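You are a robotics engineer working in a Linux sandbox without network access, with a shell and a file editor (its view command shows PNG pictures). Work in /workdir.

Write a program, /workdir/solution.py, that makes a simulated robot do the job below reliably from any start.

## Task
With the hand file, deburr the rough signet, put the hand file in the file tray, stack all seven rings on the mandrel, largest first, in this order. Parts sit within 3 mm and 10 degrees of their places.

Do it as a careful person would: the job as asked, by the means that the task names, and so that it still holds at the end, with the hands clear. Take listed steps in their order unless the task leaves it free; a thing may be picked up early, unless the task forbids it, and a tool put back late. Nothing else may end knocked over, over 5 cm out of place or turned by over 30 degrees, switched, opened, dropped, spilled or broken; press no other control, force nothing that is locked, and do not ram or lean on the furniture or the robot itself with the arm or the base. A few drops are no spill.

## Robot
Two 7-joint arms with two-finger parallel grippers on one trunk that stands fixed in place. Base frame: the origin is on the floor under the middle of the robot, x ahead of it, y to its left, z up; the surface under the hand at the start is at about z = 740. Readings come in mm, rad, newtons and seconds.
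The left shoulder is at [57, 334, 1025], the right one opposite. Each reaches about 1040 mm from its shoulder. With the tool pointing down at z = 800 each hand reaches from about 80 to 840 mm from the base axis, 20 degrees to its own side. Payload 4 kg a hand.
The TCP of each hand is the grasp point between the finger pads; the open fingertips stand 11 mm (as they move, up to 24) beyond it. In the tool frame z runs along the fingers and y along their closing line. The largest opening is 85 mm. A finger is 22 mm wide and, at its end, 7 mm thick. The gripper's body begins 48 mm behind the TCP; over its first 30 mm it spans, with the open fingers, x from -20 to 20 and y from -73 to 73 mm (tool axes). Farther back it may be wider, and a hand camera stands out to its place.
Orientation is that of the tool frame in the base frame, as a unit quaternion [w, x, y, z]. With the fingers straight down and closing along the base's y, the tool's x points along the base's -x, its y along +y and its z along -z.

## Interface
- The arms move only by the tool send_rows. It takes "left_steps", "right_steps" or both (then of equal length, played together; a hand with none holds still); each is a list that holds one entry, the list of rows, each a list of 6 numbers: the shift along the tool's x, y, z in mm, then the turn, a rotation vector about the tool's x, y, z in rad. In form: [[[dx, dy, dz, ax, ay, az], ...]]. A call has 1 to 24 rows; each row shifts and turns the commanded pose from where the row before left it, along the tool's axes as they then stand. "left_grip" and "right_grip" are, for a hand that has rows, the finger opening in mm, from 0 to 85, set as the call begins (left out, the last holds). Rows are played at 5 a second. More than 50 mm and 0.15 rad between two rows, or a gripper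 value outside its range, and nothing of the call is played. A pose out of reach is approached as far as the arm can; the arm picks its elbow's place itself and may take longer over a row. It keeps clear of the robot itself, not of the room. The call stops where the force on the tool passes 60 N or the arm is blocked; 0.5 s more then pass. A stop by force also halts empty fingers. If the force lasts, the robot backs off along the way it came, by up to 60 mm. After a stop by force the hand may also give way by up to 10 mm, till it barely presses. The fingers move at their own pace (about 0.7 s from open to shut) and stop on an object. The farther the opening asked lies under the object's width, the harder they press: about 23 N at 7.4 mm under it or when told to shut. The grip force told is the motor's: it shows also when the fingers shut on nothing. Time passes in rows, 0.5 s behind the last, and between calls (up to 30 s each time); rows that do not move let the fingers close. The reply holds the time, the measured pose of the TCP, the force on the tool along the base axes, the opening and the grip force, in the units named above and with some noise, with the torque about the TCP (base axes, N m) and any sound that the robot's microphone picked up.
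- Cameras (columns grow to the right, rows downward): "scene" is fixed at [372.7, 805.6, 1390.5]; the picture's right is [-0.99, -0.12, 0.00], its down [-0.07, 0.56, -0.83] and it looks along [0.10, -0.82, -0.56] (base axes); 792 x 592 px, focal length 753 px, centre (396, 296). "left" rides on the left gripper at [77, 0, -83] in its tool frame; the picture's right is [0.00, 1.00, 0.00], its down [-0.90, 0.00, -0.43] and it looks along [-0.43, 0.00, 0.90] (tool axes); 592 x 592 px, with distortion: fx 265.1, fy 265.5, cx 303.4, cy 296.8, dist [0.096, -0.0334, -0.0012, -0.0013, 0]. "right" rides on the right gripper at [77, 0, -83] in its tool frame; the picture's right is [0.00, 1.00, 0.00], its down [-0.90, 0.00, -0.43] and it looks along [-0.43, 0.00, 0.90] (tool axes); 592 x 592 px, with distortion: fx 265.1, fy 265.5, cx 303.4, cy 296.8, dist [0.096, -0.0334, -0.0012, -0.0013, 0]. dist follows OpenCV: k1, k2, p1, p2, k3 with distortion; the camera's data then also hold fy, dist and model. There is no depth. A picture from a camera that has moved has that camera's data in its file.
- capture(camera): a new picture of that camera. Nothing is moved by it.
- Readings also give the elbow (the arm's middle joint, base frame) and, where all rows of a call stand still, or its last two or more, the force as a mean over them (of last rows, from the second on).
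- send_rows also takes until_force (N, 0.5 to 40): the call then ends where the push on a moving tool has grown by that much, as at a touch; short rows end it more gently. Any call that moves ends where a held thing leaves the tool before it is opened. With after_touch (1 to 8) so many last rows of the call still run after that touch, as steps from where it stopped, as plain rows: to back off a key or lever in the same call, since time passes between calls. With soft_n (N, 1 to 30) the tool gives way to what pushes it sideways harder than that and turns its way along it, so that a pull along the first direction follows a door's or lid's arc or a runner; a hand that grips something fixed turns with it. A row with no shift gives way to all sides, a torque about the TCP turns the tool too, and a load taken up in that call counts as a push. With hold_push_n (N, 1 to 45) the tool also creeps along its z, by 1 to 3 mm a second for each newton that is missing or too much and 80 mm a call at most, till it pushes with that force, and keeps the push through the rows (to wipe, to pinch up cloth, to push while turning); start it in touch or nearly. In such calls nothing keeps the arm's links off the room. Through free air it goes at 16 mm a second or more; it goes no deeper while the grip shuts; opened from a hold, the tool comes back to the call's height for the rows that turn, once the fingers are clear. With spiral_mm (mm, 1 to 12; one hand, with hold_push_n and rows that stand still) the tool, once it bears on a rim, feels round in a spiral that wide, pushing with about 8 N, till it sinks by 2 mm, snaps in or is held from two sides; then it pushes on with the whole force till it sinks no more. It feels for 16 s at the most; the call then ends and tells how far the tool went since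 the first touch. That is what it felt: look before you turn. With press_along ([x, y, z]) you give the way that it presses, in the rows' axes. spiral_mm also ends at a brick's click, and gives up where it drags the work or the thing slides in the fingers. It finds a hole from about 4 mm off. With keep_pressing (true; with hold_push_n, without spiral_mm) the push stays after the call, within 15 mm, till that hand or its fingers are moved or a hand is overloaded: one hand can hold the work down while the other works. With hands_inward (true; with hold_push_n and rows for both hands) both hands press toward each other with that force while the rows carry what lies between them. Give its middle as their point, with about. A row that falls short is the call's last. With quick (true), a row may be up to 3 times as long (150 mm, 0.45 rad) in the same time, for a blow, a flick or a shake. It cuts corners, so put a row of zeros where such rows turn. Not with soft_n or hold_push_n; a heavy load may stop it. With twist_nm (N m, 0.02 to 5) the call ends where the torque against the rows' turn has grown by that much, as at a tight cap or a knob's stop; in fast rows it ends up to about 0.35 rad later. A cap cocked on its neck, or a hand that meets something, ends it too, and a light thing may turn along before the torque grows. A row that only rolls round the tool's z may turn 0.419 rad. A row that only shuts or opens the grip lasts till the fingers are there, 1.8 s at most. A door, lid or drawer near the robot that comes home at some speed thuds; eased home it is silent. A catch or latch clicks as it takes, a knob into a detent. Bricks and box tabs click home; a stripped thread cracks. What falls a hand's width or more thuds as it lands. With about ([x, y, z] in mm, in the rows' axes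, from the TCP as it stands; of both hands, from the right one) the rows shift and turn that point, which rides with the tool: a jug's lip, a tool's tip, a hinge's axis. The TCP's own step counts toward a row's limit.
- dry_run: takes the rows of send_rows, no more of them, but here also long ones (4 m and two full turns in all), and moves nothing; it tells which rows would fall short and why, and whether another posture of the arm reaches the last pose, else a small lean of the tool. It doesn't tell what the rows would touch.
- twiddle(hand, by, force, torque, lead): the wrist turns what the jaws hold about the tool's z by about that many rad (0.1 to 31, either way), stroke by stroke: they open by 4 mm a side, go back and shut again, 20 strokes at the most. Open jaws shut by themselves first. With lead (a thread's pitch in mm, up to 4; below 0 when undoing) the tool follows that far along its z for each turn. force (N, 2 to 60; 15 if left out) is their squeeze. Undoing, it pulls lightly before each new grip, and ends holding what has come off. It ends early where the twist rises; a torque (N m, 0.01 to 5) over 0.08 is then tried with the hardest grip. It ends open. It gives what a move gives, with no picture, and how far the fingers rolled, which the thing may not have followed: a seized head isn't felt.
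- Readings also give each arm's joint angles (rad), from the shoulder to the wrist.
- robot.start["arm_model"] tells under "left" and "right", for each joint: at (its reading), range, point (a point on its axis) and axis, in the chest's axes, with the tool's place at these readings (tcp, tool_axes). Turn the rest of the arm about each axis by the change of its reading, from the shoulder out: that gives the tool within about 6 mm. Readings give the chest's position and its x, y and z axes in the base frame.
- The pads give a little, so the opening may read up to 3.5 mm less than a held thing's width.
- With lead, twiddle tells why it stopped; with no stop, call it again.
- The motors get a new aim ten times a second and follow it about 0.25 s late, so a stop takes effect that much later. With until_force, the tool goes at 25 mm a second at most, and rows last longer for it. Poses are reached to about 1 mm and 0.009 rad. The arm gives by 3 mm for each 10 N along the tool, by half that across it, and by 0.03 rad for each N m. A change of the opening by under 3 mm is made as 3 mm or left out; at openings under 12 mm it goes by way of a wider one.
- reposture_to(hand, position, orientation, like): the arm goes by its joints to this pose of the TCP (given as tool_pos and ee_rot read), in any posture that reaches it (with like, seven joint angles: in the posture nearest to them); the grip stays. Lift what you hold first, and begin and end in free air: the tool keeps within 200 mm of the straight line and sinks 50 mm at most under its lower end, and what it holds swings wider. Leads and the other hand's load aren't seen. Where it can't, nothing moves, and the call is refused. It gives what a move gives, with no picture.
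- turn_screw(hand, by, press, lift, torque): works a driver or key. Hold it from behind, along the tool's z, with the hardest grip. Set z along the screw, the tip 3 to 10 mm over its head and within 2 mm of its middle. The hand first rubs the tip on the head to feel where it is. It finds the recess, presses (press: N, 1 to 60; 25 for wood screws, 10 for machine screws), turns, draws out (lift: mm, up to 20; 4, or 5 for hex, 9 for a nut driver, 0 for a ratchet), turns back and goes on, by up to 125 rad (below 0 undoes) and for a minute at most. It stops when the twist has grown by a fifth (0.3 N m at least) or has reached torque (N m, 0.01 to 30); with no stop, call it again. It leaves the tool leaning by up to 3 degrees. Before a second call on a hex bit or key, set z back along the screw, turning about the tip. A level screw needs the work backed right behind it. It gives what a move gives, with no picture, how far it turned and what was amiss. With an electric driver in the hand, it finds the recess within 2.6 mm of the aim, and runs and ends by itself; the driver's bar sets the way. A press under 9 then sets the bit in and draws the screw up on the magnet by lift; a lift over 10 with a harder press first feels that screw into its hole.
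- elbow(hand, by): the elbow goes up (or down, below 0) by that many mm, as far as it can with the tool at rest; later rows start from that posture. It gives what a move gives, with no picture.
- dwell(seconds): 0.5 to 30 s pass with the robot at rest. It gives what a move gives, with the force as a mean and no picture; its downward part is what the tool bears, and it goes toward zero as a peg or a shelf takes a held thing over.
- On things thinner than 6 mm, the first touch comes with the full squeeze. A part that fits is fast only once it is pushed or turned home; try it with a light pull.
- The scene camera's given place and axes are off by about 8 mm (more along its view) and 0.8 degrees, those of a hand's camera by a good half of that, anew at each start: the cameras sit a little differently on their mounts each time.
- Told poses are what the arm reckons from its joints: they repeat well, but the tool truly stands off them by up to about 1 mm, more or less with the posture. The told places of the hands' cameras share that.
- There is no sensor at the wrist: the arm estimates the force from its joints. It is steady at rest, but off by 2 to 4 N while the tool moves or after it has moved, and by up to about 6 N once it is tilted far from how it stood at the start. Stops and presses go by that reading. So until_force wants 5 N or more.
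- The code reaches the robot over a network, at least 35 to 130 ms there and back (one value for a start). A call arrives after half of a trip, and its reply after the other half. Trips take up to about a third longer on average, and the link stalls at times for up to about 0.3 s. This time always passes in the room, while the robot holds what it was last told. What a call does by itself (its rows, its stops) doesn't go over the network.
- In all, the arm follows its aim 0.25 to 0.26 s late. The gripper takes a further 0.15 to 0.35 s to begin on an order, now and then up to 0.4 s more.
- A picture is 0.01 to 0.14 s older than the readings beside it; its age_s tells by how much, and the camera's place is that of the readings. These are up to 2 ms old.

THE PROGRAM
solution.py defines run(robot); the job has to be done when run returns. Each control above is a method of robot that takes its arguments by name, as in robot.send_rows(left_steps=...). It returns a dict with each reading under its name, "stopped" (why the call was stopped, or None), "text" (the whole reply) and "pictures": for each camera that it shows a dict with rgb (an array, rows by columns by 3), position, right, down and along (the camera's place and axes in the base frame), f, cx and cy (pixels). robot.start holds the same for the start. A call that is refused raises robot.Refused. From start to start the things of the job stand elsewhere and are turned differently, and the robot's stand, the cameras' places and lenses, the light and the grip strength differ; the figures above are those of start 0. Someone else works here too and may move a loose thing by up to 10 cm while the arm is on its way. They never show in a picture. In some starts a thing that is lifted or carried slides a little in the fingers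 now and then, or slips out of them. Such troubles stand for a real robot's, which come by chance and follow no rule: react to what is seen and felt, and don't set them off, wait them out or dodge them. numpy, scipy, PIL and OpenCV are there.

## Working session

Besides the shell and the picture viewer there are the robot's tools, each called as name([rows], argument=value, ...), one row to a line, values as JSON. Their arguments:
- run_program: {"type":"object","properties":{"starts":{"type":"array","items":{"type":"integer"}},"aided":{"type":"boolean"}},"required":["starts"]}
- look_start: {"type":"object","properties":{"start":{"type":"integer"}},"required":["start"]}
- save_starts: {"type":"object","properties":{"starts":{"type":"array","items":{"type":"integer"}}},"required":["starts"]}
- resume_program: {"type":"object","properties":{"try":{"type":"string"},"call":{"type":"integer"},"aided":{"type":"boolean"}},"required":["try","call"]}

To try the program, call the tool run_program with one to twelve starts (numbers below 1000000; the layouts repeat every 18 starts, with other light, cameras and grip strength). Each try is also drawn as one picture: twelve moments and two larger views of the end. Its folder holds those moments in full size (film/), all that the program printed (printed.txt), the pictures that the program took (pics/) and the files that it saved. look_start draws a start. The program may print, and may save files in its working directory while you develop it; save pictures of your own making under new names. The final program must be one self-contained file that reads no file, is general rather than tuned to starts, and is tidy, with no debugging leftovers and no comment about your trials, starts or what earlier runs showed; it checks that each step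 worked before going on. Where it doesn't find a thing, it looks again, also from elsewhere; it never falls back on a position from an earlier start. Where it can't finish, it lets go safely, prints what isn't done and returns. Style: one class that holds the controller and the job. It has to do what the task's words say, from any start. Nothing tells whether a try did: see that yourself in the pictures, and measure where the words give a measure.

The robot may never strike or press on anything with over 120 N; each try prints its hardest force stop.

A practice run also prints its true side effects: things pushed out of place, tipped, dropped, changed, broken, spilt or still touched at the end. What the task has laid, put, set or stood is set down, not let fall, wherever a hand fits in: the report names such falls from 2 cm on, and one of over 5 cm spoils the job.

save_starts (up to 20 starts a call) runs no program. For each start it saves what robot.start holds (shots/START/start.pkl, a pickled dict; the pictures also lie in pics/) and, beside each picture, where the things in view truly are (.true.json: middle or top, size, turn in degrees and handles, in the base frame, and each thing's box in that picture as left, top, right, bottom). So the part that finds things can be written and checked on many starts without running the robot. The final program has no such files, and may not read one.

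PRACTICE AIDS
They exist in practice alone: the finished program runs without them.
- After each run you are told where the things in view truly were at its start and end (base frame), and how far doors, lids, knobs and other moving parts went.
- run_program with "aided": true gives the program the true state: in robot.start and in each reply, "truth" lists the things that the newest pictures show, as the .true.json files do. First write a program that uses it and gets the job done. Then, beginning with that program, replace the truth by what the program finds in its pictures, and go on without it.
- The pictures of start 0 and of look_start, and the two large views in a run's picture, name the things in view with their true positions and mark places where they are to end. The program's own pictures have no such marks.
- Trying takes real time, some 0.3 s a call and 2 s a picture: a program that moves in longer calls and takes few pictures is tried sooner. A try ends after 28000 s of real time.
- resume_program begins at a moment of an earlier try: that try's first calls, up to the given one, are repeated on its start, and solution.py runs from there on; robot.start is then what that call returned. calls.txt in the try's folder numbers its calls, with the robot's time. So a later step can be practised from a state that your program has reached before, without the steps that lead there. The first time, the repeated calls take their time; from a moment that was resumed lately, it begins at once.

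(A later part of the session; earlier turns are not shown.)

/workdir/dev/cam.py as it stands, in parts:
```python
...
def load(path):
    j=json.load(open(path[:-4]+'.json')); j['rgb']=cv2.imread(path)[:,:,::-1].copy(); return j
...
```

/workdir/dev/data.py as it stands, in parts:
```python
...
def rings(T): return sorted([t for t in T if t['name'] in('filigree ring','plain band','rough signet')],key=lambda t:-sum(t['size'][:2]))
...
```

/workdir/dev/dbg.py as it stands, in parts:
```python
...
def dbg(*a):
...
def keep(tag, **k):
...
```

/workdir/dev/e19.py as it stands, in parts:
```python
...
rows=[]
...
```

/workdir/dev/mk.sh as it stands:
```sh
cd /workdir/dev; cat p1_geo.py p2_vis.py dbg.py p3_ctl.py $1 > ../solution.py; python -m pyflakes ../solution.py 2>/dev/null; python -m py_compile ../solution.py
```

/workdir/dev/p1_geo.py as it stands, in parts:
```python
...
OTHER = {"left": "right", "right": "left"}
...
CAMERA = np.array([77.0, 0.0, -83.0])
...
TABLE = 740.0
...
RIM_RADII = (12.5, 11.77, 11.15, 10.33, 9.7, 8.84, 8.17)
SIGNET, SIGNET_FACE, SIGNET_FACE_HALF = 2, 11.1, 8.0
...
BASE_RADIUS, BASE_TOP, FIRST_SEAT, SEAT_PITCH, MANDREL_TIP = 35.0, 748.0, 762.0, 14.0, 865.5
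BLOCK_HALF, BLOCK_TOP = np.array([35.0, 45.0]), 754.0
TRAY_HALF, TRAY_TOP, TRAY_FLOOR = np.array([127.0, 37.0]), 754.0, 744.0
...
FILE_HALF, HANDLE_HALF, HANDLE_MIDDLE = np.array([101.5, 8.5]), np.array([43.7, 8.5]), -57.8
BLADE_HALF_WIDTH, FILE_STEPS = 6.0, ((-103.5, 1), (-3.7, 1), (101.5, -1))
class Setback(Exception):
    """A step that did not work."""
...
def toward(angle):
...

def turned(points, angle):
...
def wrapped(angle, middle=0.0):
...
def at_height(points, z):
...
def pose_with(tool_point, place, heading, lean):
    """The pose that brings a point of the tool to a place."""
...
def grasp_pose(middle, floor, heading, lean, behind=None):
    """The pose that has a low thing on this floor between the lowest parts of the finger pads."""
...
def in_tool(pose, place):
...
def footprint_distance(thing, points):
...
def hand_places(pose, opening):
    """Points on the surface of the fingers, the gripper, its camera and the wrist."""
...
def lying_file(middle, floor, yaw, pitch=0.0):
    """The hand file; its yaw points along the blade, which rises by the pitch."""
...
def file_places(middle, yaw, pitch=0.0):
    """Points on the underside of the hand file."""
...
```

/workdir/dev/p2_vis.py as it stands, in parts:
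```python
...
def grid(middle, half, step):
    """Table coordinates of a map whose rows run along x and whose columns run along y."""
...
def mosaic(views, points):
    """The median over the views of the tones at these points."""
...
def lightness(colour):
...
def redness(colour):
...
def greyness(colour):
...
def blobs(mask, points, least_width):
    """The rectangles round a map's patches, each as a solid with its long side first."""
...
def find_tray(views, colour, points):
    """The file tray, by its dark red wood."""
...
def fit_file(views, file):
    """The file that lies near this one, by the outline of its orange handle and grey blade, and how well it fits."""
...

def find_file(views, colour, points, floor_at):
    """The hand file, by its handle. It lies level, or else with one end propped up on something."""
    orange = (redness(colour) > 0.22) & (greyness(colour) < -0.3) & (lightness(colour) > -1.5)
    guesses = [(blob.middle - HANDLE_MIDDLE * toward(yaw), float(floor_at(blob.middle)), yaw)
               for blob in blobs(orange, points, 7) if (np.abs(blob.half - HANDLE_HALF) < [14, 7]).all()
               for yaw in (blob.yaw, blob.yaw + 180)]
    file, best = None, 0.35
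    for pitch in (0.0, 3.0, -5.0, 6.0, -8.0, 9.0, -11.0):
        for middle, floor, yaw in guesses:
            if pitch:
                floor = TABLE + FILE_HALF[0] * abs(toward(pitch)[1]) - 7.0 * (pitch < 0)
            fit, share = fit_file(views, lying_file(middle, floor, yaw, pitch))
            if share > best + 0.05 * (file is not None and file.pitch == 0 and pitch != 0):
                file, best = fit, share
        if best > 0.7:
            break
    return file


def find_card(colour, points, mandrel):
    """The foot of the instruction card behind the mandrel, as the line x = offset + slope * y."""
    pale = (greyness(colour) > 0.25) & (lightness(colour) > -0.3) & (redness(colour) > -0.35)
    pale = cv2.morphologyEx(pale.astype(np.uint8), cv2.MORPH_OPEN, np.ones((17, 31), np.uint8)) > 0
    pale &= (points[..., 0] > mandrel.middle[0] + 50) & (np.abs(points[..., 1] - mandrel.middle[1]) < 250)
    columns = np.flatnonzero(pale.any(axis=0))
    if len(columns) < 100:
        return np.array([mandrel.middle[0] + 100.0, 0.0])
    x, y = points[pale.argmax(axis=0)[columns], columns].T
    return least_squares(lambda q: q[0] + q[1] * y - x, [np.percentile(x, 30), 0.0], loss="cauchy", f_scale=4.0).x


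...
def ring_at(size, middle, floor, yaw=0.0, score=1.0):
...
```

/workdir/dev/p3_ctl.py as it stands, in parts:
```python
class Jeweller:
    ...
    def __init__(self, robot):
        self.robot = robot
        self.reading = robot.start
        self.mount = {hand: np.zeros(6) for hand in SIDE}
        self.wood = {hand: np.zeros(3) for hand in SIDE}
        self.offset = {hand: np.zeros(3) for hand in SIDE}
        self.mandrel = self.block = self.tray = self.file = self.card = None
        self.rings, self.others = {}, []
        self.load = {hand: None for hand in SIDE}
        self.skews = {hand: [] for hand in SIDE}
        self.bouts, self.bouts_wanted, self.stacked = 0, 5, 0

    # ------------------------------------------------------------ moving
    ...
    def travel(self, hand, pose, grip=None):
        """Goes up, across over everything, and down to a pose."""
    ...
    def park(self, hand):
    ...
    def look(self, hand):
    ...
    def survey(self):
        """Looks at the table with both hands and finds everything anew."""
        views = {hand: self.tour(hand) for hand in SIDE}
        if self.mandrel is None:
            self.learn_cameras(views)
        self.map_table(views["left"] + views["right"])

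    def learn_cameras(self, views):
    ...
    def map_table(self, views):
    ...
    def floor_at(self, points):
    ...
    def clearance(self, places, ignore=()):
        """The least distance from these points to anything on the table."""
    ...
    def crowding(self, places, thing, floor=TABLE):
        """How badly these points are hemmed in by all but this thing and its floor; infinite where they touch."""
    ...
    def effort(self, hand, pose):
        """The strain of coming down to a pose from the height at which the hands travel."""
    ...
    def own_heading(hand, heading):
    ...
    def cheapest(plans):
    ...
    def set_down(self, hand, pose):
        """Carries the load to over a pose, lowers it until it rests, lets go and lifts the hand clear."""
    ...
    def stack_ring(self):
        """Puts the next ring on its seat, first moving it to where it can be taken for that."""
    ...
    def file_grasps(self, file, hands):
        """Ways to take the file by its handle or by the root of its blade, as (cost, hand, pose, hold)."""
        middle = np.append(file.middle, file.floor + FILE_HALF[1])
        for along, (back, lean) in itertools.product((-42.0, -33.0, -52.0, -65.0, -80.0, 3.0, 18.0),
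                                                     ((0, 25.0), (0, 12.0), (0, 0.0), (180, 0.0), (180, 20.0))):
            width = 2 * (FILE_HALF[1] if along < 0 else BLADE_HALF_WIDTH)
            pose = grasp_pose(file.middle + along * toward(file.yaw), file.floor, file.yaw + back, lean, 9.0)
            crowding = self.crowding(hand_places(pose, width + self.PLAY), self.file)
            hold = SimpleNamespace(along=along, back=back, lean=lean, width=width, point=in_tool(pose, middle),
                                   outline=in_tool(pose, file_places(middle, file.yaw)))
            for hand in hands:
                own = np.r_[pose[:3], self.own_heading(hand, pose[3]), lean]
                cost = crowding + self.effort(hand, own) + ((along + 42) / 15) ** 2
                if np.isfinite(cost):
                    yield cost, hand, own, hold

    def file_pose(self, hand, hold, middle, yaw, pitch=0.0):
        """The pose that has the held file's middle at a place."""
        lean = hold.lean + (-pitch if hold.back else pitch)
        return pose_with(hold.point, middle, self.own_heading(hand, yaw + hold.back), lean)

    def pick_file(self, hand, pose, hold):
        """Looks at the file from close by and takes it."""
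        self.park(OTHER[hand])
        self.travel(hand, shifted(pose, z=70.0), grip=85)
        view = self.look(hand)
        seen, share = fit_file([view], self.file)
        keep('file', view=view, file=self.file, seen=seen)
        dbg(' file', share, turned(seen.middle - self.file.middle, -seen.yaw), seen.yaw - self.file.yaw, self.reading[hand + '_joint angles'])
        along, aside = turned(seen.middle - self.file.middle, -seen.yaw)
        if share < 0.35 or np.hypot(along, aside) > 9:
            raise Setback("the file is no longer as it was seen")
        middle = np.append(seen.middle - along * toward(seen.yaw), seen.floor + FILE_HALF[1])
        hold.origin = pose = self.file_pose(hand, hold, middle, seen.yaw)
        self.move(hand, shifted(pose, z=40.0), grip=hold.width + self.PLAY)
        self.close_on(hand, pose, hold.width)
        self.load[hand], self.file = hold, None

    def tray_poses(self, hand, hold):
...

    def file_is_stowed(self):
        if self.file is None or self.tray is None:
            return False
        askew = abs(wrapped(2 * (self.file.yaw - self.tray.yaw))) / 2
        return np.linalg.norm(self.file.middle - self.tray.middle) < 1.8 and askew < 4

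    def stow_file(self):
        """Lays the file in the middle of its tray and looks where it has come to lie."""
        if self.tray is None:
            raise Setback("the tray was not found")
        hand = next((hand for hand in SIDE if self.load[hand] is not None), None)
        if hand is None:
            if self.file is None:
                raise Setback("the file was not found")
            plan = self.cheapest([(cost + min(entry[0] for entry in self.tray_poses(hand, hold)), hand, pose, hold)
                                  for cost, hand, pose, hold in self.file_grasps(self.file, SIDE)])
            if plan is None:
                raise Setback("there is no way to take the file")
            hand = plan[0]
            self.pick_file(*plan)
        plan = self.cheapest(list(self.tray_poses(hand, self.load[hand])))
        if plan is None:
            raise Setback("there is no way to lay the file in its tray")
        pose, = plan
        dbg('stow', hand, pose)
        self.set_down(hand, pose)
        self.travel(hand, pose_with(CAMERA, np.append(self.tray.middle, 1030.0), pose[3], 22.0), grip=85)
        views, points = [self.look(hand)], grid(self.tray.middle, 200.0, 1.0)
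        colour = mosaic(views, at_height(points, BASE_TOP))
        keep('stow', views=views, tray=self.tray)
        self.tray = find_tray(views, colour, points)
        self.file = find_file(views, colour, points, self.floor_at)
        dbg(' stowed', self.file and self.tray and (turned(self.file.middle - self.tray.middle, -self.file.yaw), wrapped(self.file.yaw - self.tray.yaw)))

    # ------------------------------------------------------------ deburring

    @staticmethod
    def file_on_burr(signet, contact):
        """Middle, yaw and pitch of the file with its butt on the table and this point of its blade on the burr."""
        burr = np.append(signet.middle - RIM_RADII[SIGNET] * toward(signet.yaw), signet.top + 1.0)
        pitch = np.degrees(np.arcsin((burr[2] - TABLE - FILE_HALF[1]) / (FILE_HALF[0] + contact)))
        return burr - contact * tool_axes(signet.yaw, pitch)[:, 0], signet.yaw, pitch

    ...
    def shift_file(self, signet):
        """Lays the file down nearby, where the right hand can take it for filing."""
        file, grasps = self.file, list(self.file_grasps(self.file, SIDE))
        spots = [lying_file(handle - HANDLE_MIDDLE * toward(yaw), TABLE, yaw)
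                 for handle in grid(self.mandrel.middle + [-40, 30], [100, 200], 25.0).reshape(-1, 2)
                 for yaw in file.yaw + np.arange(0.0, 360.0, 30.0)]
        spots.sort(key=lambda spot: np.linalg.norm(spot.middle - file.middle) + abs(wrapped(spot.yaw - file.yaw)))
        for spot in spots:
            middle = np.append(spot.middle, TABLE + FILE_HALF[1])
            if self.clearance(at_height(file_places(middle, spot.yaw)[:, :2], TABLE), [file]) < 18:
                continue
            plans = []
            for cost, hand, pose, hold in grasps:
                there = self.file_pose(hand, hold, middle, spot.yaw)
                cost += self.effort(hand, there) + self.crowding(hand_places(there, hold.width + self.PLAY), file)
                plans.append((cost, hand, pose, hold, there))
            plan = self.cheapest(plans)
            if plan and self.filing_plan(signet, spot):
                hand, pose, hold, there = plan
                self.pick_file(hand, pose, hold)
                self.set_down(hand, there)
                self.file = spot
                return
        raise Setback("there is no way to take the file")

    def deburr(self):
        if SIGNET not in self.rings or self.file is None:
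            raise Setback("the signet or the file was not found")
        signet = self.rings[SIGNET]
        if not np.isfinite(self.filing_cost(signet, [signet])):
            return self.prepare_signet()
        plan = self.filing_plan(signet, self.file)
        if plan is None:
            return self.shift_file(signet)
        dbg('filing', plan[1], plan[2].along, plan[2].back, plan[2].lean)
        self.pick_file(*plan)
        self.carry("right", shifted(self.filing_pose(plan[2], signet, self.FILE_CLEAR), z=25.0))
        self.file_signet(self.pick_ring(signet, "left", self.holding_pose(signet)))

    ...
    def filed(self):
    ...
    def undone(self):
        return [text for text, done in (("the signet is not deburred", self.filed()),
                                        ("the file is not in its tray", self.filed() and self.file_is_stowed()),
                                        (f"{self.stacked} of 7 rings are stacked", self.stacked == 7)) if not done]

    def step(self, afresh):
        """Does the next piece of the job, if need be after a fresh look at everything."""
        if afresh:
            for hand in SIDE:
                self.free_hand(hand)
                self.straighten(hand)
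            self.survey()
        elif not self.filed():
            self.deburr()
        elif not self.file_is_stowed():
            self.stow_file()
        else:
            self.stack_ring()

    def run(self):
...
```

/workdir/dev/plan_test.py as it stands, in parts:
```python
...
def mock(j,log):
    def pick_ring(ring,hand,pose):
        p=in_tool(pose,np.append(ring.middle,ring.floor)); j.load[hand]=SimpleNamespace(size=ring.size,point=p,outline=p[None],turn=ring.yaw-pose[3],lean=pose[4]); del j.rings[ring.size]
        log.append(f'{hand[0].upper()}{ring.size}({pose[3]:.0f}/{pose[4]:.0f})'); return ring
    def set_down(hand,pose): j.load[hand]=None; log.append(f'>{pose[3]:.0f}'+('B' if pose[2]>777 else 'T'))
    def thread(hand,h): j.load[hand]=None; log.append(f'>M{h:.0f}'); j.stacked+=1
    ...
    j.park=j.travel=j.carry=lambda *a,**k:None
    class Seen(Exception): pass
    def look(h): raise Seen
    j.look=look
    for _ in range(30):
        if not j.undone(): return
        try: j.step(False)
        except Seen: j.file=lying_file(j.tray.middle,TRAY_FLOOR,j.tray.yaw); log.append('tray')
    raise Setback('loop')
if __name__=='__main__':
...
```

View /tmp/a.png

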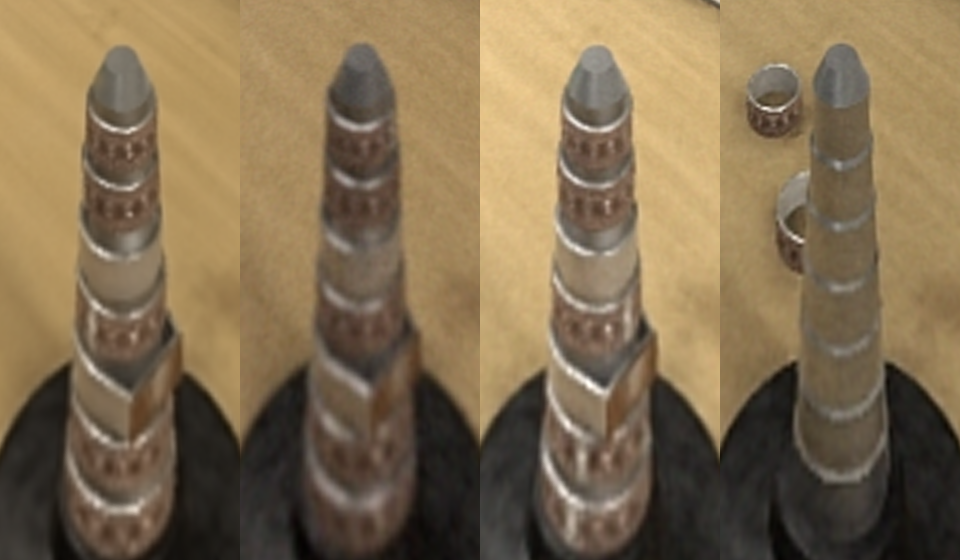

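```bash
cd /workdir && python - <<'EOF'
def rep(a,b):
    global s
    assert s.count(a)==1,(s.count(a),a)
    s=s.replace(a,b)
p='dev/p2_vis.py'; s=open(p).read()
a=s.index("def find_file("); b=s.index("def find_card(")
s=s[:a]+'''def find_file(views, colour, points, floor_at):
    """The hand file, by its handle. It lies level, or else, which takes several views to tell, propped up."""
    orange = (redness(colour) > 0.22) & (greyness(colour) < -0.3) & (lightness(colour) > -1.5)
    guesses = [lying_file(blob.middle - HANDLE_MIDDLE * toward(yaw), float(floor_at(blob.middle)), yaw)
               for blob in blobs(orange, points, 7) if (np.abs(blob.half - HANDLE_HALF) < [14, 7]).all()
               for yaw in (blob.yaw, blob.yaw + 180)]
    fits = [fit_file(views, guess) for guess in guesses]
    if len(views) > 1 and all(share < 0.5 for _, share in fits):
        for guess, pitch in itertools.product(guesses, (3.0, 6.0, 9.0, -5.0, -8.0, -11.0)):
            floor = TABLE + FILE_HALF[0] * abs(toward(pitch)[1]) - 7.0 * (pitch < 0)
            file, share = fit_file(views, lying_file(guess.middle, floor, guess.yaw, pitch))
            fits.append((file, share - 0.05))
    file, share = max(fits, key=lambda fit: fit[1], default=(None, 0.0))
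    return file if share > 0.3 else None


'''+s[b:]
open(p,'w').write(s)

p='dev/p3_ctl.py'; s=open(p).read()
a=s.index("        middle = np.append(file.middle, file.floor + FILE_HALF[1])\n        for along"); b=s.index("    def file_pose(")
s=s[:a]+'''        for along, (back, lean) in itertools.product((-42.0, -33.0, -52.0, -65.0, -80.0, 3.0, 18.0),
                                                     ((0, 25.0), (0, 12.0), (0, 0.0), (180, 0.0), (180, 20.0))):
            width = 2 * (FILE_HALF[1] if along < 0 else BLADE_HALF_WIDTH)
            level, middle = grasp_pose(np.array([along, 0.0]), -FILE_HALF[1], back, lean, 9.0), np.zeros(3)
            hold = SimpleNamespace(along=along, back=back, lean=lean, width=width, point=in_tool(level, middle),
                                   outline=in_tool(level, file_places(middle, 0.0)))
            for hand in hands:
                pose = self.file_pose(hand, hold, file.centre, file.yaw, file.pitch)
                cost = self.effort(hand, pose) + ((along + 42) / 15) ** 2
                if np.isfinite(cost):
                    cost += self.crowding(hand_places(pose, width + self.PLAY), self.file)
                if np.isfinite(cost):
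                    yield cost, hand, pose, hold

'''+s[b:]
rep("""        middle = np.append(seen.middle - along * toward(seen.yaw), seen.floor + FILE_HALF[1])
        hold.origin = pose = self.file_pose(hand, hold, middle, seen.yaw)
""","""        middle = seen.centre - np.append(along * toward(seen.yaw), 0.0)
        hold.origin = pose = self.file_pose(hand, hold, middle, seen.yaw, seen.pitch)
""")
a=s.index("    def file_is_stowed("); b=s.index("    # ------------------------------------------------------------ deburring")
s=s[:a]+'''    def lay_file(self):
        """Lays the file in its tray, first taking it if no hand holds it."""
        hand = next((hand for hand in SIDE if self.load[hand] is not None), None)
        if hand is None:
            if self.file is None:
                raise Setback("the file was not found")
            plan = self.cheapest([(cost + min(entry[0] for entry in self.tray_poses(hand, hold)), hand, pose, hold)
                                  for cost, hand, pose, hold in self.file_grasps(self.file, SIDE)])
            if plan is None:
                raise Setback("there is no way to take the file")
            hand = plan[0]
            self.pick_file(*plan)
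        plan = self.cheapest(list(self.tray_poses(hand, self.load[hand])))
        if plan is None:
            raise Setback("there is no way to lay the file in its tray")
        dbg('stow', hand, plan[0])
        self.set_down(hand, plan[0])

    def look_into_tray(self):
        """Finds the tray and the file anew from straight above."""
        above = np.append(self.tray.middle, 1030.0)
        hand, pose = min(((hand, pose_with(CAMERA, above, self.own_heading(hand, self.tray.yaw + turn), 22.0))
                          for hand in SIDE for turn in (0, 180)),
                         key=lambda way: self.effort(*way) + np.linalg.norm(self.pose(way[0]) - way[1]) / 100)
        self.park(OTHER[hand])
        self.travel(hand, pose, grip=85)
        views, points = [self.look(hand)], grid(self.tray.middle, 200.0, 1.0)
        colour = mosaic(views, at_height(points, BASE_TOP))
        keep('stow', views=views, tray=self.tray)
        self.tray = find_tray(views, colour, points)
        self.file = find_file(views, colour, points, self.floor_at)
        dbg(' stowed', self.file and self.tray and (turned(self.file.middle - self.tray.middle, -self.file.yaw), wrapped(self.file.yaw - self.tray.yaw)))

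    def file_lies_in_tray(self, within):
        return bool(self.file and self.tray and np.linalg.norm(self.file.middle - self.tray.middle) < within
                    and abs(wrapped(2 * (self.file.yaw - self.tray.yaw))) < 8)

    def stow_file(self):
        """Lays the file in its tray, again and again until a look from above finds it in the middle."""
        for attempt in range(5):
            if self.tray is None:
                raise Setback("the tray was not found")
            if attempt or not self.file_lies_in_tray(5.0):
                self.lay_file()
            self.look_into_tray()
            self.stowed = self.file_lies_in_tray(1.8)
            if self.stowed:
                return
        raise Setback("the file does not come to lie in the middle of its tray")

'''+s[b:]
rep("""            middle = np.append(spot.middle, TABLE + FILE_HALF[1])
            if self.clearance(at_height(file_places(middle, spot.yaw)[:, :2], TABLE), [file]) < 18:
""","""            if self.clearance(at_height(file_places(spot.centre, spot.yaw)[:, :2], TABLE)) < 18:
""")
rep("there = self.file_pose(hand, hold, middle, spot.yaw)","there = self.file_pose(hand, hold, spot.centre, spot.yaw)")
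rep("""        if SIGNET not in self.rings or self.file is None:
            raise Setback("the signet or the file was not found")
        signet = self.rings[SIGNET]
""","""        if self.file is None:
            raise Setback("the file was not found")
        signet = self.rings.get(SIGNET)
        if signet is None or self.file.pitch or footprint_distance(self.file, signet.middle) < signet.radius:
            self.shift_file(ring_at(SIGNET, self.block.middle, BLOCK_TOP, 90.0))
            raise Setback("the signet was not found, or the file lay on something")
""")
rep("""        self.bouts, self.bouts_wanted, self.stacked = 0, 5, 0
""","""        self.bouts, self.bouts_wanted, self.stowed, self.stacked = 0, 5, False, 0
""")
rep("self.filed() and self.file_is_stowed()),","self.stowed),")
rep("""        self.map_table(views["left"] + views["right"])
""","""        self.stowed = False
        self.map_table(views["left"] + views["right"])
""")
rep("""        elif not self.file_is_stowed():
            self.stow_file()
        else:
            self.stack_ring()
""","""        elif not self.stowed:
            self.stow_file()
        else:
            self.stack_ring()
            self.stowed = self.stacked < len(RIM_RADII)
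""")
open(p,'w').write(s)
p='dev/plan_test.py'; s=open(p).read()
a=s.index("    class Seen"); b=s.index("    for _ in range(30)")
s=s[:a]+"    def look(): j.file=lying_file(j.tray.middle,TRAY_FLOOR,j.tray.yaw); log.append('tray')\n    j.look_into_tray=look\n"+s[b:]
rep("""        try: j.step(False)
        except Seen: j.file=lying_file(j.tray.middle,TRAY_FLOOR,j.tray.yaw); log.append('tray')
""","        j.step(False)\n")
open(p,'w').write(s)
EOF
python dev/e19.py; python dev/plan_test.py 2>&1 | cut -c1-110; sh dev/mk.sh x2.py
```

```text
029_start0 tray map [380.29  39.72] tray [380.36  39.75] file [381.44  40.64] -89.64952578550886 [ 377.89   39.37 1028.46]
029_start11 tray map [ 430.45 -159.6 ] tray [ 431.03 -159.55] file [ 432.17 -160.18] 89.43347872530757 [ 432.86 -158.41 1021.98]
029_start15 tray map [428.61  89.52] tray [428.44  89.41] file [428.    88.08] 90.11529922855391 [ 427.79   90.02 1033.86]
028_start4 tray map [375.81  33.08] tray [375.61  32.93] file [375.25  33.33] 94.14013668448473 [ 376.89   35.17 1034.4 ]
028_start17 tray map [ 430.15 -110.14] tray [ 430.44 -110.02] file [ 431.25 -108.41] -90.05139941470979 [ 436.77 -114.51 1025.11]
0 [585.  60.] 2s R2(29/12) >90B RF(42/0,-42,180) L2(-90/55) lane90,-9 >90T tray L0(-70/33) >M-75 L1(0/33) >M-7
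1 [585. -40.] 3s L2(-51/0) >-180B RF(-63/12,-42,0) L2(-90/55) lane90,0 >90T tray L0(-80/33) >M-75 R1(90/33) >M
2 [585. -90.] 3s R2(168/0) >108B RF(16/20,-42,180) >16T RF(16/0,-42,180) L2(-72/55) lane108,9 >90T tray R0(80/
3 [685. -40.] 3s R2(3/22) >99B RF(59/25,-42,0) L2(-81/55) lane99,0 >107T tray L0(-50/33) >M-60 L1(-50/33) >M-6
4 [585. -40.] 3s R2(52/12) >90B RF(-7/12,-42,0) L2(-90/55) lane90,0 >94T tray L0(-60/33) >M-75 L1(-80/33) >M-7
5 [585. -90.] 3s L2(-4/22) >9B RF(93/0,-42,180) L2(-81/55) lane99,0 >90T tray L0(-90/33) >M-75 R1(60/33) >M75 
6 [585. -40.] 3s L2(2/12) >-180B RF(-64/12,-42,0) L2(-90/55) lane90,0 >56T tray R0(70/33) >M75 R1(100/33) >M75
7 [585.  10.] 3s R2(66/0) >90B RF(1/0,-42,180) L2(-90/55) lane90,0 >90T tray R0(90/33) >M75 R1(80/33) >M75 R2(
8 [ 635. -140.] 3s R2(14/33) >90B RF(41/0,-42,180) L2(-90/55) lane90,0 >90T tray L0(-30/33) >M-60 L1(-70/33) >
9 [685.  60.] 3s L2(-40/22) >-90B RF(-31/0,-42,180) L2(-90/55) lane90,0 >90T tray L0(-70/33) >M-60 L1(-50/33) 
10 [635. -40.] 3s R2(120/12) >0B RF(-3/12,-42,0) L2(-90/55) lane90,0 >90T tray R0(50/33) >M75 R1(80/33) >M75 R
11 [ 635. -140.] 3s R2(-73/0) >90B RF(-64/12,-42,0) L2(-90/55) lane90,0 >90T tray R0(80/33) >M60 R1(80/33) >M6
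12 [585. -40.] 3s L2(-126/12) >18B RF(-16/12,-42,0) L2(-72/55) lane108,0 >109T tray L0(-10/33) >M-75 L1(-70/33
13 [635. -90.] 3s L2(-14/33) >-99B RF(2/0,-42,180) L2(-99/55) lane81,0 >90T tray R0(60/33) >M60 R1(90/33) >M60
14 [585. -90.] 3s R2(45/22) >99B RF(-50/12,-42,0) L2(-81/55) lane99,0 >90T tray R0(90/33) >M75 L1(-90/33) >M-7
15 [635. 110.] 3s L2(-69/22) >27B RF(43/25,-42,0) L2(-63/55) lane117,18 >90T tray R0(70/33) >M60 L1(-50/33) >M
16 [585. -40.] 5s L0(-80/22) >-80T L2(-113/12) >9B RF(87/25,-42,0) L2(-81/55) lane99,0 >103T tray R0(80/33) >M
17 [635. -90.] 4s L2(-154/12) >0B RF(86/20,3,180) >86T RF(86/0,-42,180) L2(-90/55) lane90,0 >90T tray L0(-60/3
```

run_program(starts=[9,1,2,3,5,6,16,12], aided=true)

```text
start 9: the program ran to its end; ended at 1016 s after 690 calls; force stops 0; side effects: none; picture: runs/031_start9/film.png
truly, at the start (base frame, mm): hand file middle [636.0, -61.0, 748.0], turned 149.0 degrees; rough signet middle [597.0, 234.0, 745.0], turned 140.0 degrees; file tray top [480.0, 40.0, 744.0], turned -90.0 degrees; filigree ring middle [544.0, 239.0, 745.0], turned -82.0 degrees; filigree ring middle [732.0, 119.0, 745.0], turned 87.0 degrees; filigree ring middle [754.0, 164.0, 745.0], turned -37.0 degrees; plain band middle [737.0, 263.0, 745.0], turned -143.0 degrees; filigree ring middle [557.0, 159.0, 745.0], turned 25.0 degrees; filigree ring middle [651.0, 259.0, 745.0], turned -121.0 degrees; brooch case middle [570.0, 365.0, 754.0], turned -84.0 degrees; tin middle [670.0, 365.0, 752.0], turned -90.0 degrees; teal box lid flap middle [610.0, 439.0, 741.0], turned to 0.0 degrees (shut 90.0, open 0.0); file tray middle [480.0, 40.0, 747.0], turned -90.0 degrees; teal box right lid wing middle [491.0, 537.0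, 741.0], turned to 0.0 degrees (shut 90.0, open 0.0); teal box lid middle [610.0, 540.0, 741.0], turned to 0.0 degrees (shut 90.0, open 0.0)
truly, at the end (base frame, mm): hand file middle [481.0, 41.0, 752.0], turned 90.0 degrees; rough signet middle [685.0, 60.0, 796.0], turned -89.0 degrees; file tray top [480.0, 40.0, 744.0], turned -90.0 degrees; filigree ring middle [685.0, 60.0, 767.0], turned -68.0 degrees; filigree ring middle [685.0, 60.0, 782.0], turned 76.0 degrees; filigree ring middle [685.0, 60.0, 810.0], turned -58.0 degrees; plain band middle [685.0, 60.0, 824.0], turned -163.0 degrees; filigree ring middle [685.0, 60.0, 838.0], turned 36.0 degrees; filigree ring middle [685.0, 60.0, 852.0], turned -134.0 degrees; file tray middle [480.0, 40.0, 747.0], turned -90.0 degrees; casket lid middle [625.0, -325.0, 756.0], turned -2.0 degrees; teal box right lid wing middle [491.0, 537.0, 741.0], turned to 0.0 degrees (shut 90.0, open 0.0); brooch case middle [570.0, 365.0, 754.0], turned -84.0 degrees; velvet liner middle [620.0, -438.0, 754.0], turned 1.0 degrees; teal box right back ear middle [479.0, 649.0, 741.0], turned to 0.0 degrees (shut 90.0, open 0.0); teal box lid flap middle [610.0, 439.0, 741.0], turned to 0.0 degrees (shut 90.0, open 0.0)
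truly, parts that move: teal box lid flap turns from 90 (shut) to 0 (open) degrees: 0 at the start, 0 to 0 on the way, 0 at the end; teal box right lid wing turns from 90 (shut) to 0 (open) degrees: 0 at the start, 0 to 0 on the way, 0 at the end; teal box lid turns from 90 (shut) to 0 (open) degrees: 0 at the start, 0 to 0 on the way, 0 at the end; teal box right back ear turns from 90 (shut) to 0 (open) degrees: 0 at the start, 0 to 0 on the way, 0 at the end; teal box left lid wing turns from 90 (shut) to 0 (open) degrees: 0 at the start, 0 to 0 on the way, 0 at the end; teal box back wall turns from 90 (shut) to 0 (open) degrees: -0 at the start, -0 to -0 on the way, -0 at the end
..........................................................................................................................................................................................................................................................................................................................................................................................................................................................................................................................................................................................................................................................................................................................................................................................................................................................................................................................................................................................................................................................................................................................................................................................................................................................................................................................................................................................................................................................................................................................................................................................................................................................................................................................................................................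.........................................................................................................................................................................................................................................................................................................................................................................................................................................................................................................................................................................................................................................................................................................................................................................................................................

start 1: the program ran to its end; ended at 964 s after 659 calls; force stops 0; side effects: none; picture: runs/031_start1/film.png
truly, at the start (base frame, mm): hand file middle [537.0, -212.0, 748.0], turned -63.0 degrees; rough signet middle [463.0, 95.0, 745.0], turned -141.0 degrees; file tray top [380.0, -60.0, 744.0], turned -90.0 degrees; filigree ring middle [651.0, -26.0, 745.0], turned -111.0 degrees; filigree ring middle [531.0, 103.0, 745.0], turned -110.0 degrees; filigree ring middle [602.0, 99.0, 745.0], turned 173.0 degrees; plain band middle [487.0, 141.0, 745.0], turned -92.0 degrees; filigree ring middle [560.0, 21.0, 745.0], turned -94.0 degrees; filigree ring middle [648.0, -150.0, 745.0], turned 43.0 degrees; brooch case middle [470.0, 265.0, 754.0], turned -84.0 degrees; file tray middle [380.0, -60.0, 747.0], turned -90.0 degrees; tin middle [570.0, 265.0, 752.0], turned -90.0 degrees; teal box lid flap middle [510.0, 339.0, 741.0], turned to 0.0 degrees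 (shut 90.0, open 0.0); casket lid middle [525.0, -425.0, 756.0], turned -2.0 degrees
truly, at the end (base frame, mm): hand file middle [381.0, -61.0, 752.0], turned 90.0 degrees; rough signet middle [585.0, -40.0, 796.0], turned -88.0 degrees; file tray top [380.0, -60.0, 744.0], turned -90.0 degrees; filigree ring middle [585.0, -40.0, 767.0], turned -105.0 degrees; filigree ring middle [585.0, -40.0, 782.0], turned -122.0 degrees; filigree ring middle [585.0, -40.0, 810.0], turned 166.0 degrees; plain band middle [585.0, -40.0, 824.0], turned -105.0 degrees; filigree ring middle [585.0, -40.0, 838.0], turned -99.0 degrees; filigree ring middle [585.0, -40.0, 852.0], turned 58.0 degrees; file tray middle [380.0, -60.0, 747.0], turned -90.0 degrees; casket lid middle [525.0, -425.0, 756.0], turned -2.0 degrees; teal box lid middle [510.0, 440.0, 741.0], turned to 0.0 degrees (shut 90.0, open 0.0); teal box lid flap middle [510.0, 339.0, 741.0], turned to 0.0 degrees (shut 90.0, open 0.0); brooch case middle [470.0, 265.0, 754.0], turned -84.0 degrees; velvet liner middle [520.0, -538.0, 754.0], turned 1.0 degrees; tin middle [570.0, 265.0, 752.0], turned -90.0 degrees
truly, parts that move: teal box lid flap turns from 90 (shut) to 0 (open) degrees: 0 at the start, 0 to 0 on the way, 0 at the end; teal box right lid wing turns from 90 (shut) to 0 (open) degrees: 0 at the start, 0 to 0 on the way, 0 at the end; teal box right back ear turns from 90 (shut) to 0 (open) degrees: 0 at the start, 0 to 0 on the way, 0 at the end; teal box lid turns from 90 (shut) to 0 (open) degrees: 0 at the start, 0 to 0 on the way, 0 at the end; teal box back wall turns from 90 (shut) to 0 (open) degrees: -0 at the start, -0 to -0 on the way, -0 at the end; teal box right side turns from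 90 (shut) to 0 (open) degrees: 0 at the start, 0 to 0 on the way, 0 at the end; teal box left lid wing turns from 90 (shut) to 0 (open) degrees: 0 at the start, 0 to 0 on the way, 0 at the end; teal box left back ear turns from 90 (shut) to 0 (open) degrees: 0 at the start, 0 to 0 on the way, 0 at the end
............................................................................................................................................................................................................................................................................................................................................................................................................................................................................................................................................................................................................................................................................................................................................................................................................................................................................................................................................................................................................................................................................................................................................................................................................................................................................................................................................................................................................................................................................................................................................................................................................................................................................................................................................................................................................................................................................................................................................................................................................................................................................................................................................................................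.......................................................................................................................................................................................................................................................................................................................................................................................................................

start 2: the program ran to its end; ended at 1009 s after 688 calls; force stops 0; side effects: none; picture: runs/031_start2/film.png
truly, at the start (base frame, mm): hand file middle [537.0, -173.0, 748.0], turned -164.0 degrees; rough signet middle [350.0, 134.0, 745.0], turned 168.0 degrees; file tray top [380.0, -110.0, 744.0], turned -90.0 degrees; filigree ring middle [487.0, -252.0, 745.0], turned 13.0 degrees; filigree ring middle [608.0, -6.0, 745.0], turned 64.0 degrees; filigree ring middle [541.0, 2.0, 745.0], turned -121.0 degrees; plain band middle [657.0, -82.0, 745.0], turned -32.0 degrees; filigree ring middle [567.0, 86.0, 745.0], turned -30.0 degrees; filigree ring middle [663.0, -1.0, 745.0], turned 43.0 degrees; brooch case middle [470.0, 215.0, 754.0], turned -84.0 degrees; tin middle [570.0, 215.0, 752.0], turned -90.0 degrees; teal box lid flap middle [510.0, 289.0, 741.0], turned to 0.0 degrees (shut 90.0, open 0.0); teal box lid middle [510.0, 390.0, 741.0], turned to 0.0 degrees (shut 90.0, open 0.0); file tray middle [380.0, -110.0, 747.0], turned -90.0 degrees; teal box left lid wing middle [629.0, 387.0, 741.0], turned to 0.0 degrees (shut 90.0, open 0.0); teal box right lid wing middle [391.0, 387.0, 741.0], turned to 0.0 degrees (shut 90.0, open 0.0)
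truly, at the end (base frame, mm): hand file middle [380.0, -110.0, 752.0], turned -90.0 degrees; rough signet middle [538.0, -113.0, 745.0], turned -155.0 degrees; file tray top [380.0, -110.0, 744.0], turned -90.0 degrees; filigree ring middle [585.0, -90.0, 767.0], turned 7.0 degrees; filigree ring middle [585.0, -90.0, 782.0], turned 58.0 degrees; filigree ring middle [541.0, 2.0, 745.0], turned -121.0 degrees; plain band middle [657.0, -82.0, 745.0], turned -32.0 degrees; filigree ring middle [567.0, 86.0, 745.0], turned -30.0 degrees; filigree ring middle [663.0, -1.0, 745.0], turned 43.0 degrees; file tray middle [380.0, -110.0, 747.0], turned -90.0 degrees; casket lid middle [525.0, -475.0, 756.0], turned -2.0 degrees; teal box right lid wing middle [391.0, 387.0, 741.0], turned to 0.0 degrees (shut 90.0, open 0.0); teal box back wall middle [510.0, 496.0, 741.0], turned to -0.0 degrees (shut 90.0, open 0.0); teal box lid middle [510.0, 390.0, 741.0], turned to 0.0 degrees (shut 90.0, open 0.0); teal box lid flap middle [510.0, 289.0, 741.0], turned to 0.0 degrees (shut 90.0, open 0.0); velvet liner middle [520.0, -588.0, 754.0], turned 1.0 degrees
truly, parts that move: teal box lid flap turns from 90 (shut) to 0 (open) degrees: 0 at the start, 0 to 0 on the way, 0 at the end; teal box lid turns from 90 (shut) to 0 (open) degrees: 0 at the start, 0 to 0 on the way, 0 at the end; teal box left lid wing turns from 90 (shut) to 0 (open) degrees: 0 at the start, 0 to 0 on the way, 0 at the end; teal box right lid wing turns from 90 (shut) to 0 (open) degrees: 0 at the start, 0 to 0 on the way, 0 at the end; teal box right back ear turns from 90 (shut) to 0 (open) degrees: 0 at the start, 0 to 0 on the way, 0 at the end; teal box back wall turns from 90 (shut) to 0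 (open) degrees: -0 at the start, -0 to -0 on the way, -0 at the end; teal box right side turns from 90 (shut) to 0 (open) degrees: 0 at the start, 0 to 0 on the way, 0 at the end; teal box left back ear turns from 90 (shut) to 0 (open) degrees: 0 at the start, 0 to 0 on the way, 0 at the end
..........................................................................................................................................................................................................................................................................................................................................................................................................................................................................................................................................................................................................................................................................................................................................................................................................................................................................................................................................................................................................................................................................................................................................................................................................................................................................................................................................................................................................................................................................................................................................................................................................................................................................................................................................................................................................................................................................................................................................................................................................................................................................................................................................................................................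.........................................................................................................................................................................................................................................................................................................................................................................................................

start 3: the program ran to its end; ended at 1108 s after 731 calls; force stops 0; side effects: none; picture: runs/031_start3/film.png
truly, at the start (base frame, mm): hand file middle [742.0, -142.0, 748.0], turned 59.0 degrees; rough signet middle [625.0, -152.0, 745.0], turned 3.0 degrees; file tray top [489.0, -73.0, 744.0], turned -73.0 degrees; filigree ring middle [731.0, 117.0, 745.0], turned -35.0 degrees; filigree ring middle [749.0, 42.0, 745.0], turned 93.0 degrees; filigree ring middle [437.0, 136.0, 745.0], turned 73.0 degrees; plain band middle [567.0, 162.0, 745.0], turned -86.0 degrees; filigree ring middle [621.0, 68.0, 745.0], turned 44.0 degrees; filigree ring middle [457.0, 183.0, 745.0], turned -19.0 degrees; brooch case middle [570.0, 265.0, 754.0], turned -84.0 degrees; file tray middle [489.0, -73.0, 747.0], turned -73.0 degrees; tin middle [670.0, 265.0, 752.0], turned -90.0 degrees; teal box lid flap middle [610.0, 339.0, 741.0], turned to 0.0 degrees (shut 90.0, open 0.0); teal box right lid wing middle [491.0, 437.0, 741.0], turned to 0.0 degrees (shut 90.0, open 0.0)
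truly, at the end (base frame, mm): hand file middle [489.0, -73.0, 752.0], turned 107.0 degrees; rough signet middle [685.0, -40.0, 796.0], turned -91.0 degrees; file tray top [489.0, -73.0, 744.0], turned -73.0 degrees; filigree ring middle [685.0, -40.0, 767.0], turned -45.0 degrees; filigree ring middle [685.0, -40.0, 782.0], turned 82.0 degrees; filigree ring middle [685.0, -40.0, 810.0], turned 42.0 degrees; plain band middle [685.0, -40.0, 824.0], turned -107.0 degrees; filigree ring middle [685.0, -40.0, 838.0], turned 33.0 degrees; filigree ring middle [685.0, -40.0, 852.0], turned -45.0 degrees; file tray middle [489.0, -73.0, 747.0], turned -73.0 degrees; casket lid middle [625.0, -425.0, 756.0], turned -2.0 degrees; teal box right lid wing middle [491.0, 437.0, 741.0], turned to 0.0 degrees (shut 90.0, open 0.0); teal box right back ear middle [480.0, 549.0, 741.0], turned to 0.0 degrees (shut 90.0, open 0.0); velvet liner middle [620.0, -538.0, 754.0], turned 1.0 degrees; teal box right side middle [479.0, 657.0, 741.0], turned to 0.0 degrees (shut 90.0, open 0.0); teal box lid middle [610.0, 440.0, 741.0], turned to 0.0 degrees (shut 90.0, open 0.0)
truly, parts that move: teal box lid flap turns from 90 (shut) to 0 (open) degrees: 0 at the start, 0 to 0 on the way, 0 at the end; teal box right lid wing turns from 90 (shut) to 0 (open) degrees: 0 at the start, 0 to 0 on the way, 0 at the end; teal box right back ear turns from 90 (shut) to 0 (open) degrees: 0 at the start, 0 to 0 on the way, 0 at the end; teal box right side turns from 90 (shut) to 0 (open) degrees: 0 at the start, 0 to 0 on the way, 0 at the end; teal box lid turns from 90 (shut) to 0 (open) degrees: 0 at the start, 0 to 0 on the way, 0 at the end; teal box back wall turns from 90 (shut) to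 0 (open) degrees: -0 at the start, -0 to -0 on the way, -0 at the end; teal box left lid wing turns from 90 (shut) to 0 (open) degrees: 0 at the start, 0 to 0 on the way, 0 at the end
.......................................................................................................................................................................................................................................................................................................................................................................................................................................................................................................................................................................................................................................................................................................................................................................................................................................................................................................................................................................................................................................................................................................................................................................................................................................................................................................................................................................................................................................................................................................................................................................................................................................................................................................................................................................................................................................................................................................................................................................................................................................................................................................................................................................................................................................................................................................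............................................................................................................................................................................................................................................................................................

start 5: the program ran to its end; ended at 999 s after 688 calls; force stops 0; side effects: none; picture: runs/031_start5/film.png
truly, at the start (base frame, mm): hand file middle [521.0, -273.0, 748.0], turned -87.0 degrees; rough signet middle [687.0, 119.0, 745.0], turned 86.0 degrees; file tray top [380.0, -110.0, 744.0], turned -90.0 degrees; filigree ring middle [526.0, -14.0, 745.0], turned 77.0 degrees; filigree ring middle [587.0, -260.0, 745.0], turned -116.0 degrees; filigree ring middle [650.0, -4.0, 745.0], turned -120.0 degrees; plain band middle [591.0, 31.0, 745.0], turned -33.0 degrees; filigree ring middle [659.0, -62.0, 745.0], turned 114.0 degrees; filigree ring middle [635.0, 106.0, 745.0], turned -49.0 degrees; brooch case middle [470.0, 215.0, 754.0], turned -84.0 degrees; file tray middle [380.0, -110.0, 747.0], turned -90.0 degrees; tin middle [570.0, 215.0, 752.0], turned -90.0 degrees; teal box lid flap middle [510.0, 289.0, 741.0], turned to 0.0 degrees (shut 90.0, open 0.0); teal box right lid wing middle [391.0, 387.0, 741.0], turned to 0.0 degrees (shut 90.0, open 0.0)
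truly, at the end (base frame, mm): hand file middle [379.0, -111.0, 752.0], turned 91.0 degrees; rough signet middle [585.0, -90.0, 796.0], turned -91.0 degrees; file tray top [380.0, -110.0, 744.0], turned -90.0 degrees; filigree ring middle [585.0, -90.0, 767.0], turned 92.0 degrees; filigree ring middle [585.0, -90.0, 782.0], turned -97.0 degrees; filigree ring middle [585.0, -90.0, 810.0], turned -126.0 degrees; plain band middle [585.0, -90.0, 824.0], turned -38.0 degrees; filigree ring middle [585.0, -90.0, 838.0], turned 106.0 degrees; filigree ring middle [585.0, -90.0, 852.0], turned -54.0 degrees; file tray middle [380.0, -110.0, 747.0], turned -90.0 degrees; casket lid middle [525.0, -475.0, 756.0], turned -2.0 degrees; teal box right back ear middle [380.0, 499.0, 741.0], turned to 0.0 degrees (shut 90.0, open 0.0); teal box right lid wing middle [391.0, 387.0, 741.0], turned to 0.0 degrees (shut 90.0, open 0.0); teal box back wall middle [510.0, 496.0, 741.0], turned to -0.0 degrees (shut 90.0, open 0.0); teal box lid middle [510.0, 390.0, 741.0], turned to 0.0 degrees (shut 90.0, open 0.0); teal box right side middle [379.0, 607.0, 741.0], turned to 0.0 degrees (shut 90.0, open 0.0)
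truly, parts that move: teal box lid flap turns from 90 (shut) to 0 (open) degrees: 0 at the start, 0 to 0 on the way, 0 at the end; teal box right lid wing turns from 90 (shut) to 0 (open) degrees: 0 at the start, 0 to 0 on the way, 0 at the end; teal box right back ear turns from 90 (shut) to 0 (open) degrees: 0 at the start, 0 to 0 on the way, 0 at the end; teal box back wall turns from 90 (shut) to 0 (open) degrees: -0 at the start, -0 to -0 on the way, -0 at the end; teal box lid turns from 90 (shut) to 0 (open) degrees: 0 at the start, 0 to 0 on the way, 0 at the end; teal box right side turns from 90 (shut) to 0 (open) degrees: 0 at the start, 0 to 0 on the way, 0 at the end; teal box left lid wing turns from 90 (shut) to 0 (open) degrees: 0 at the start, 0 to 0 on the way, 0 at the end; teal box left back ear turns from 90 (shut) to 0 (open) degrees: 0 at the start, 0 to 0 on the way, 0 at the end
.........................................................................................................................................................................................................................................................................................................................................................................................................................................................................................................................................................................................................................................................................................................................................................................................................................................................................................................................................................................................................................................................................................................................................................................................................................................................................................................................................................................................................................................................................................................................................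..........................................................................................................................................................................................................................................................................................................................................................................................................................................................................................................................................................................................................................................................................................................................................................................................................................................................................................................................................................................................................................................................

start 6: the program ran to its end; ended at 589 s after 380 calls; force stops 0; side effects: none; picture: runs/031_start6/film.png
truly, at the start (base frame, mm): hand file middle [655.0, -219.0, 748.0], turned -64.0 degrees; rough signet middle [675.0, 25.0, 745.0], turned -88.0 degrees; file tray top [398.0, 3.0, 744.0], turned -124.0 degrees; filigree ring middle [661.0, -54.0, 745.0], turned 47.0 degrees; filigree ring middle [364.0, 216.0, 745.0], turned -76.0 degrees; filigree ring middle [729.0, 88.0, 745.0], turned 162.0 degrees; plain band middle [596.0, 197.0, 745.0], turned -155.0 degrees; filigree ring middle [574.0, 77.0, 745.0], turned 159.0 degrees; filigree ring middle [568.0, -125.0, 745.0], turned 154.0 degrees; brooch case middle [470.0, 265.0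, 754.0], turned -84.0 degrees; tin middle [570.0, 265.0, 752.0], turned -90.0 degrees; teal box lid flap middle [510.0, 339.0, 741.0], turned to 0.0 degrees (shut 90.0, open 0.0); teal box lid middle [510.0, 440.0, 741.0], turned to 0.0 degrees (shut 90.0, open 0.0); teal box right lid wing middle [391.0, 437.0, 741.0], turned to 0.0 degrees (shut 90.0, open 0.0); file tray middle [398.0, 3.0, 747.0], turned -124.0 degrees; teal box left lid wing middle [630.0, 437.0, 741.0], turned to 0.0 degrees (shut 90.0, open 0.0)
truly, at the end (base frame, mm): hand file middle [398.0, 3.0, 752.0], turned 56.0 degrees; rough signet middle [585.0, -41.0, 796.0], turned -91.0 degrees; file tray top [398.0, 3.0, 744.0], turned -124.0 degrees; filigree ring middle [585.0, -40.0, 767.0], turned 49.0 degrees; filigree ring middle [585.0, -40.0, 782.0], turned -102.0 degrees; filigree ring middle [585.0, -40.0, 810.0], turned 132.0 degrees; plain band middle [585.0, -40.0, 824.0], turned -169.0 degrees; filigree ring middle [585.0, -40.0, 838.0], turned 156.0 degrees; filigree ring middle [585.0, -40.0, 852.0], turned 156.0 degrees; file tray middle [398.0, 3.0, 747.0], turned -124.0 degrees; casket lid middle [525.0, -425.0, 756.0], turned -2.0 degrees; teal box right lid wing middle [391.0, 437.0, 741.0], turned to 0.0 degrees (shut 90.0, open 0.0); teal box lid middle [510.0, 440.0, 741.0], turned to 0.0 degrees (shut 90.0, open 0.0); teal box back wall middle [510.0, 546.0, 741.0], turned to -0.0 degrees (shut 90.0, open 0.0); teal box lid flap middle [510.0, 339.0, 741.0], turned to 0.0 degrees (shut 90.0, open 0.0); brooch case middle [470.0, 265.0, 754.0], turned -84.0 degrees
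truly, parts that move: teal box lid flap turns from 90 (shut) to 0 (open) degrees: 0 at the start, 0 to 0 on the way, 0 at the end; teal box lid turns from 90 (shut) to 0 (open) degrees: 0 at the start, 0 to 0 on the way, 0 at the end; teal box right lid wing turns from 90 (shut) to 0 (open) degrees: 0 at the start, 0 to 0 on the way, 0 at the end; teal box left lid wing turns from 90 (shut) to 0 (open) degrees: 0 at the start, 0 to 0 on the way, 0 at the end; teal box right back ear turns from 90 (shut) to 0 (open) degrees: 0 at the start, 0 to 0 on the way, 0 at the end; teal box back wall turns from 90 (shut) to 0 (open) degrees: -0 at the start, -0 to -0 on the way, -0 at the end; teal box right side turns from 90 (shut) to 0 (open) degrees: 0 at the start, 0 to 0 on the way, 0 at the end
...........................................................................................................................................................................................................................................................................................................................................................................................................................................................................................................................................................................................................................................................................................................................................................................................................................................................................................................................................................................................................................................................................................................................................................................................................................................................................................................................................................................................................................................................................................................................................................................................................................................................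........................................................................................................................................................................................................................................................................................................................................................................................................................................................................................................................................................................................................................................................................................................................................................................................................................................................................................................................................

start 16: the program ran to its end; ended at 529 s after 367 calls; force stops 0; side effects: hand file was dropped, not set down; picture: runs/031_start16/film.png
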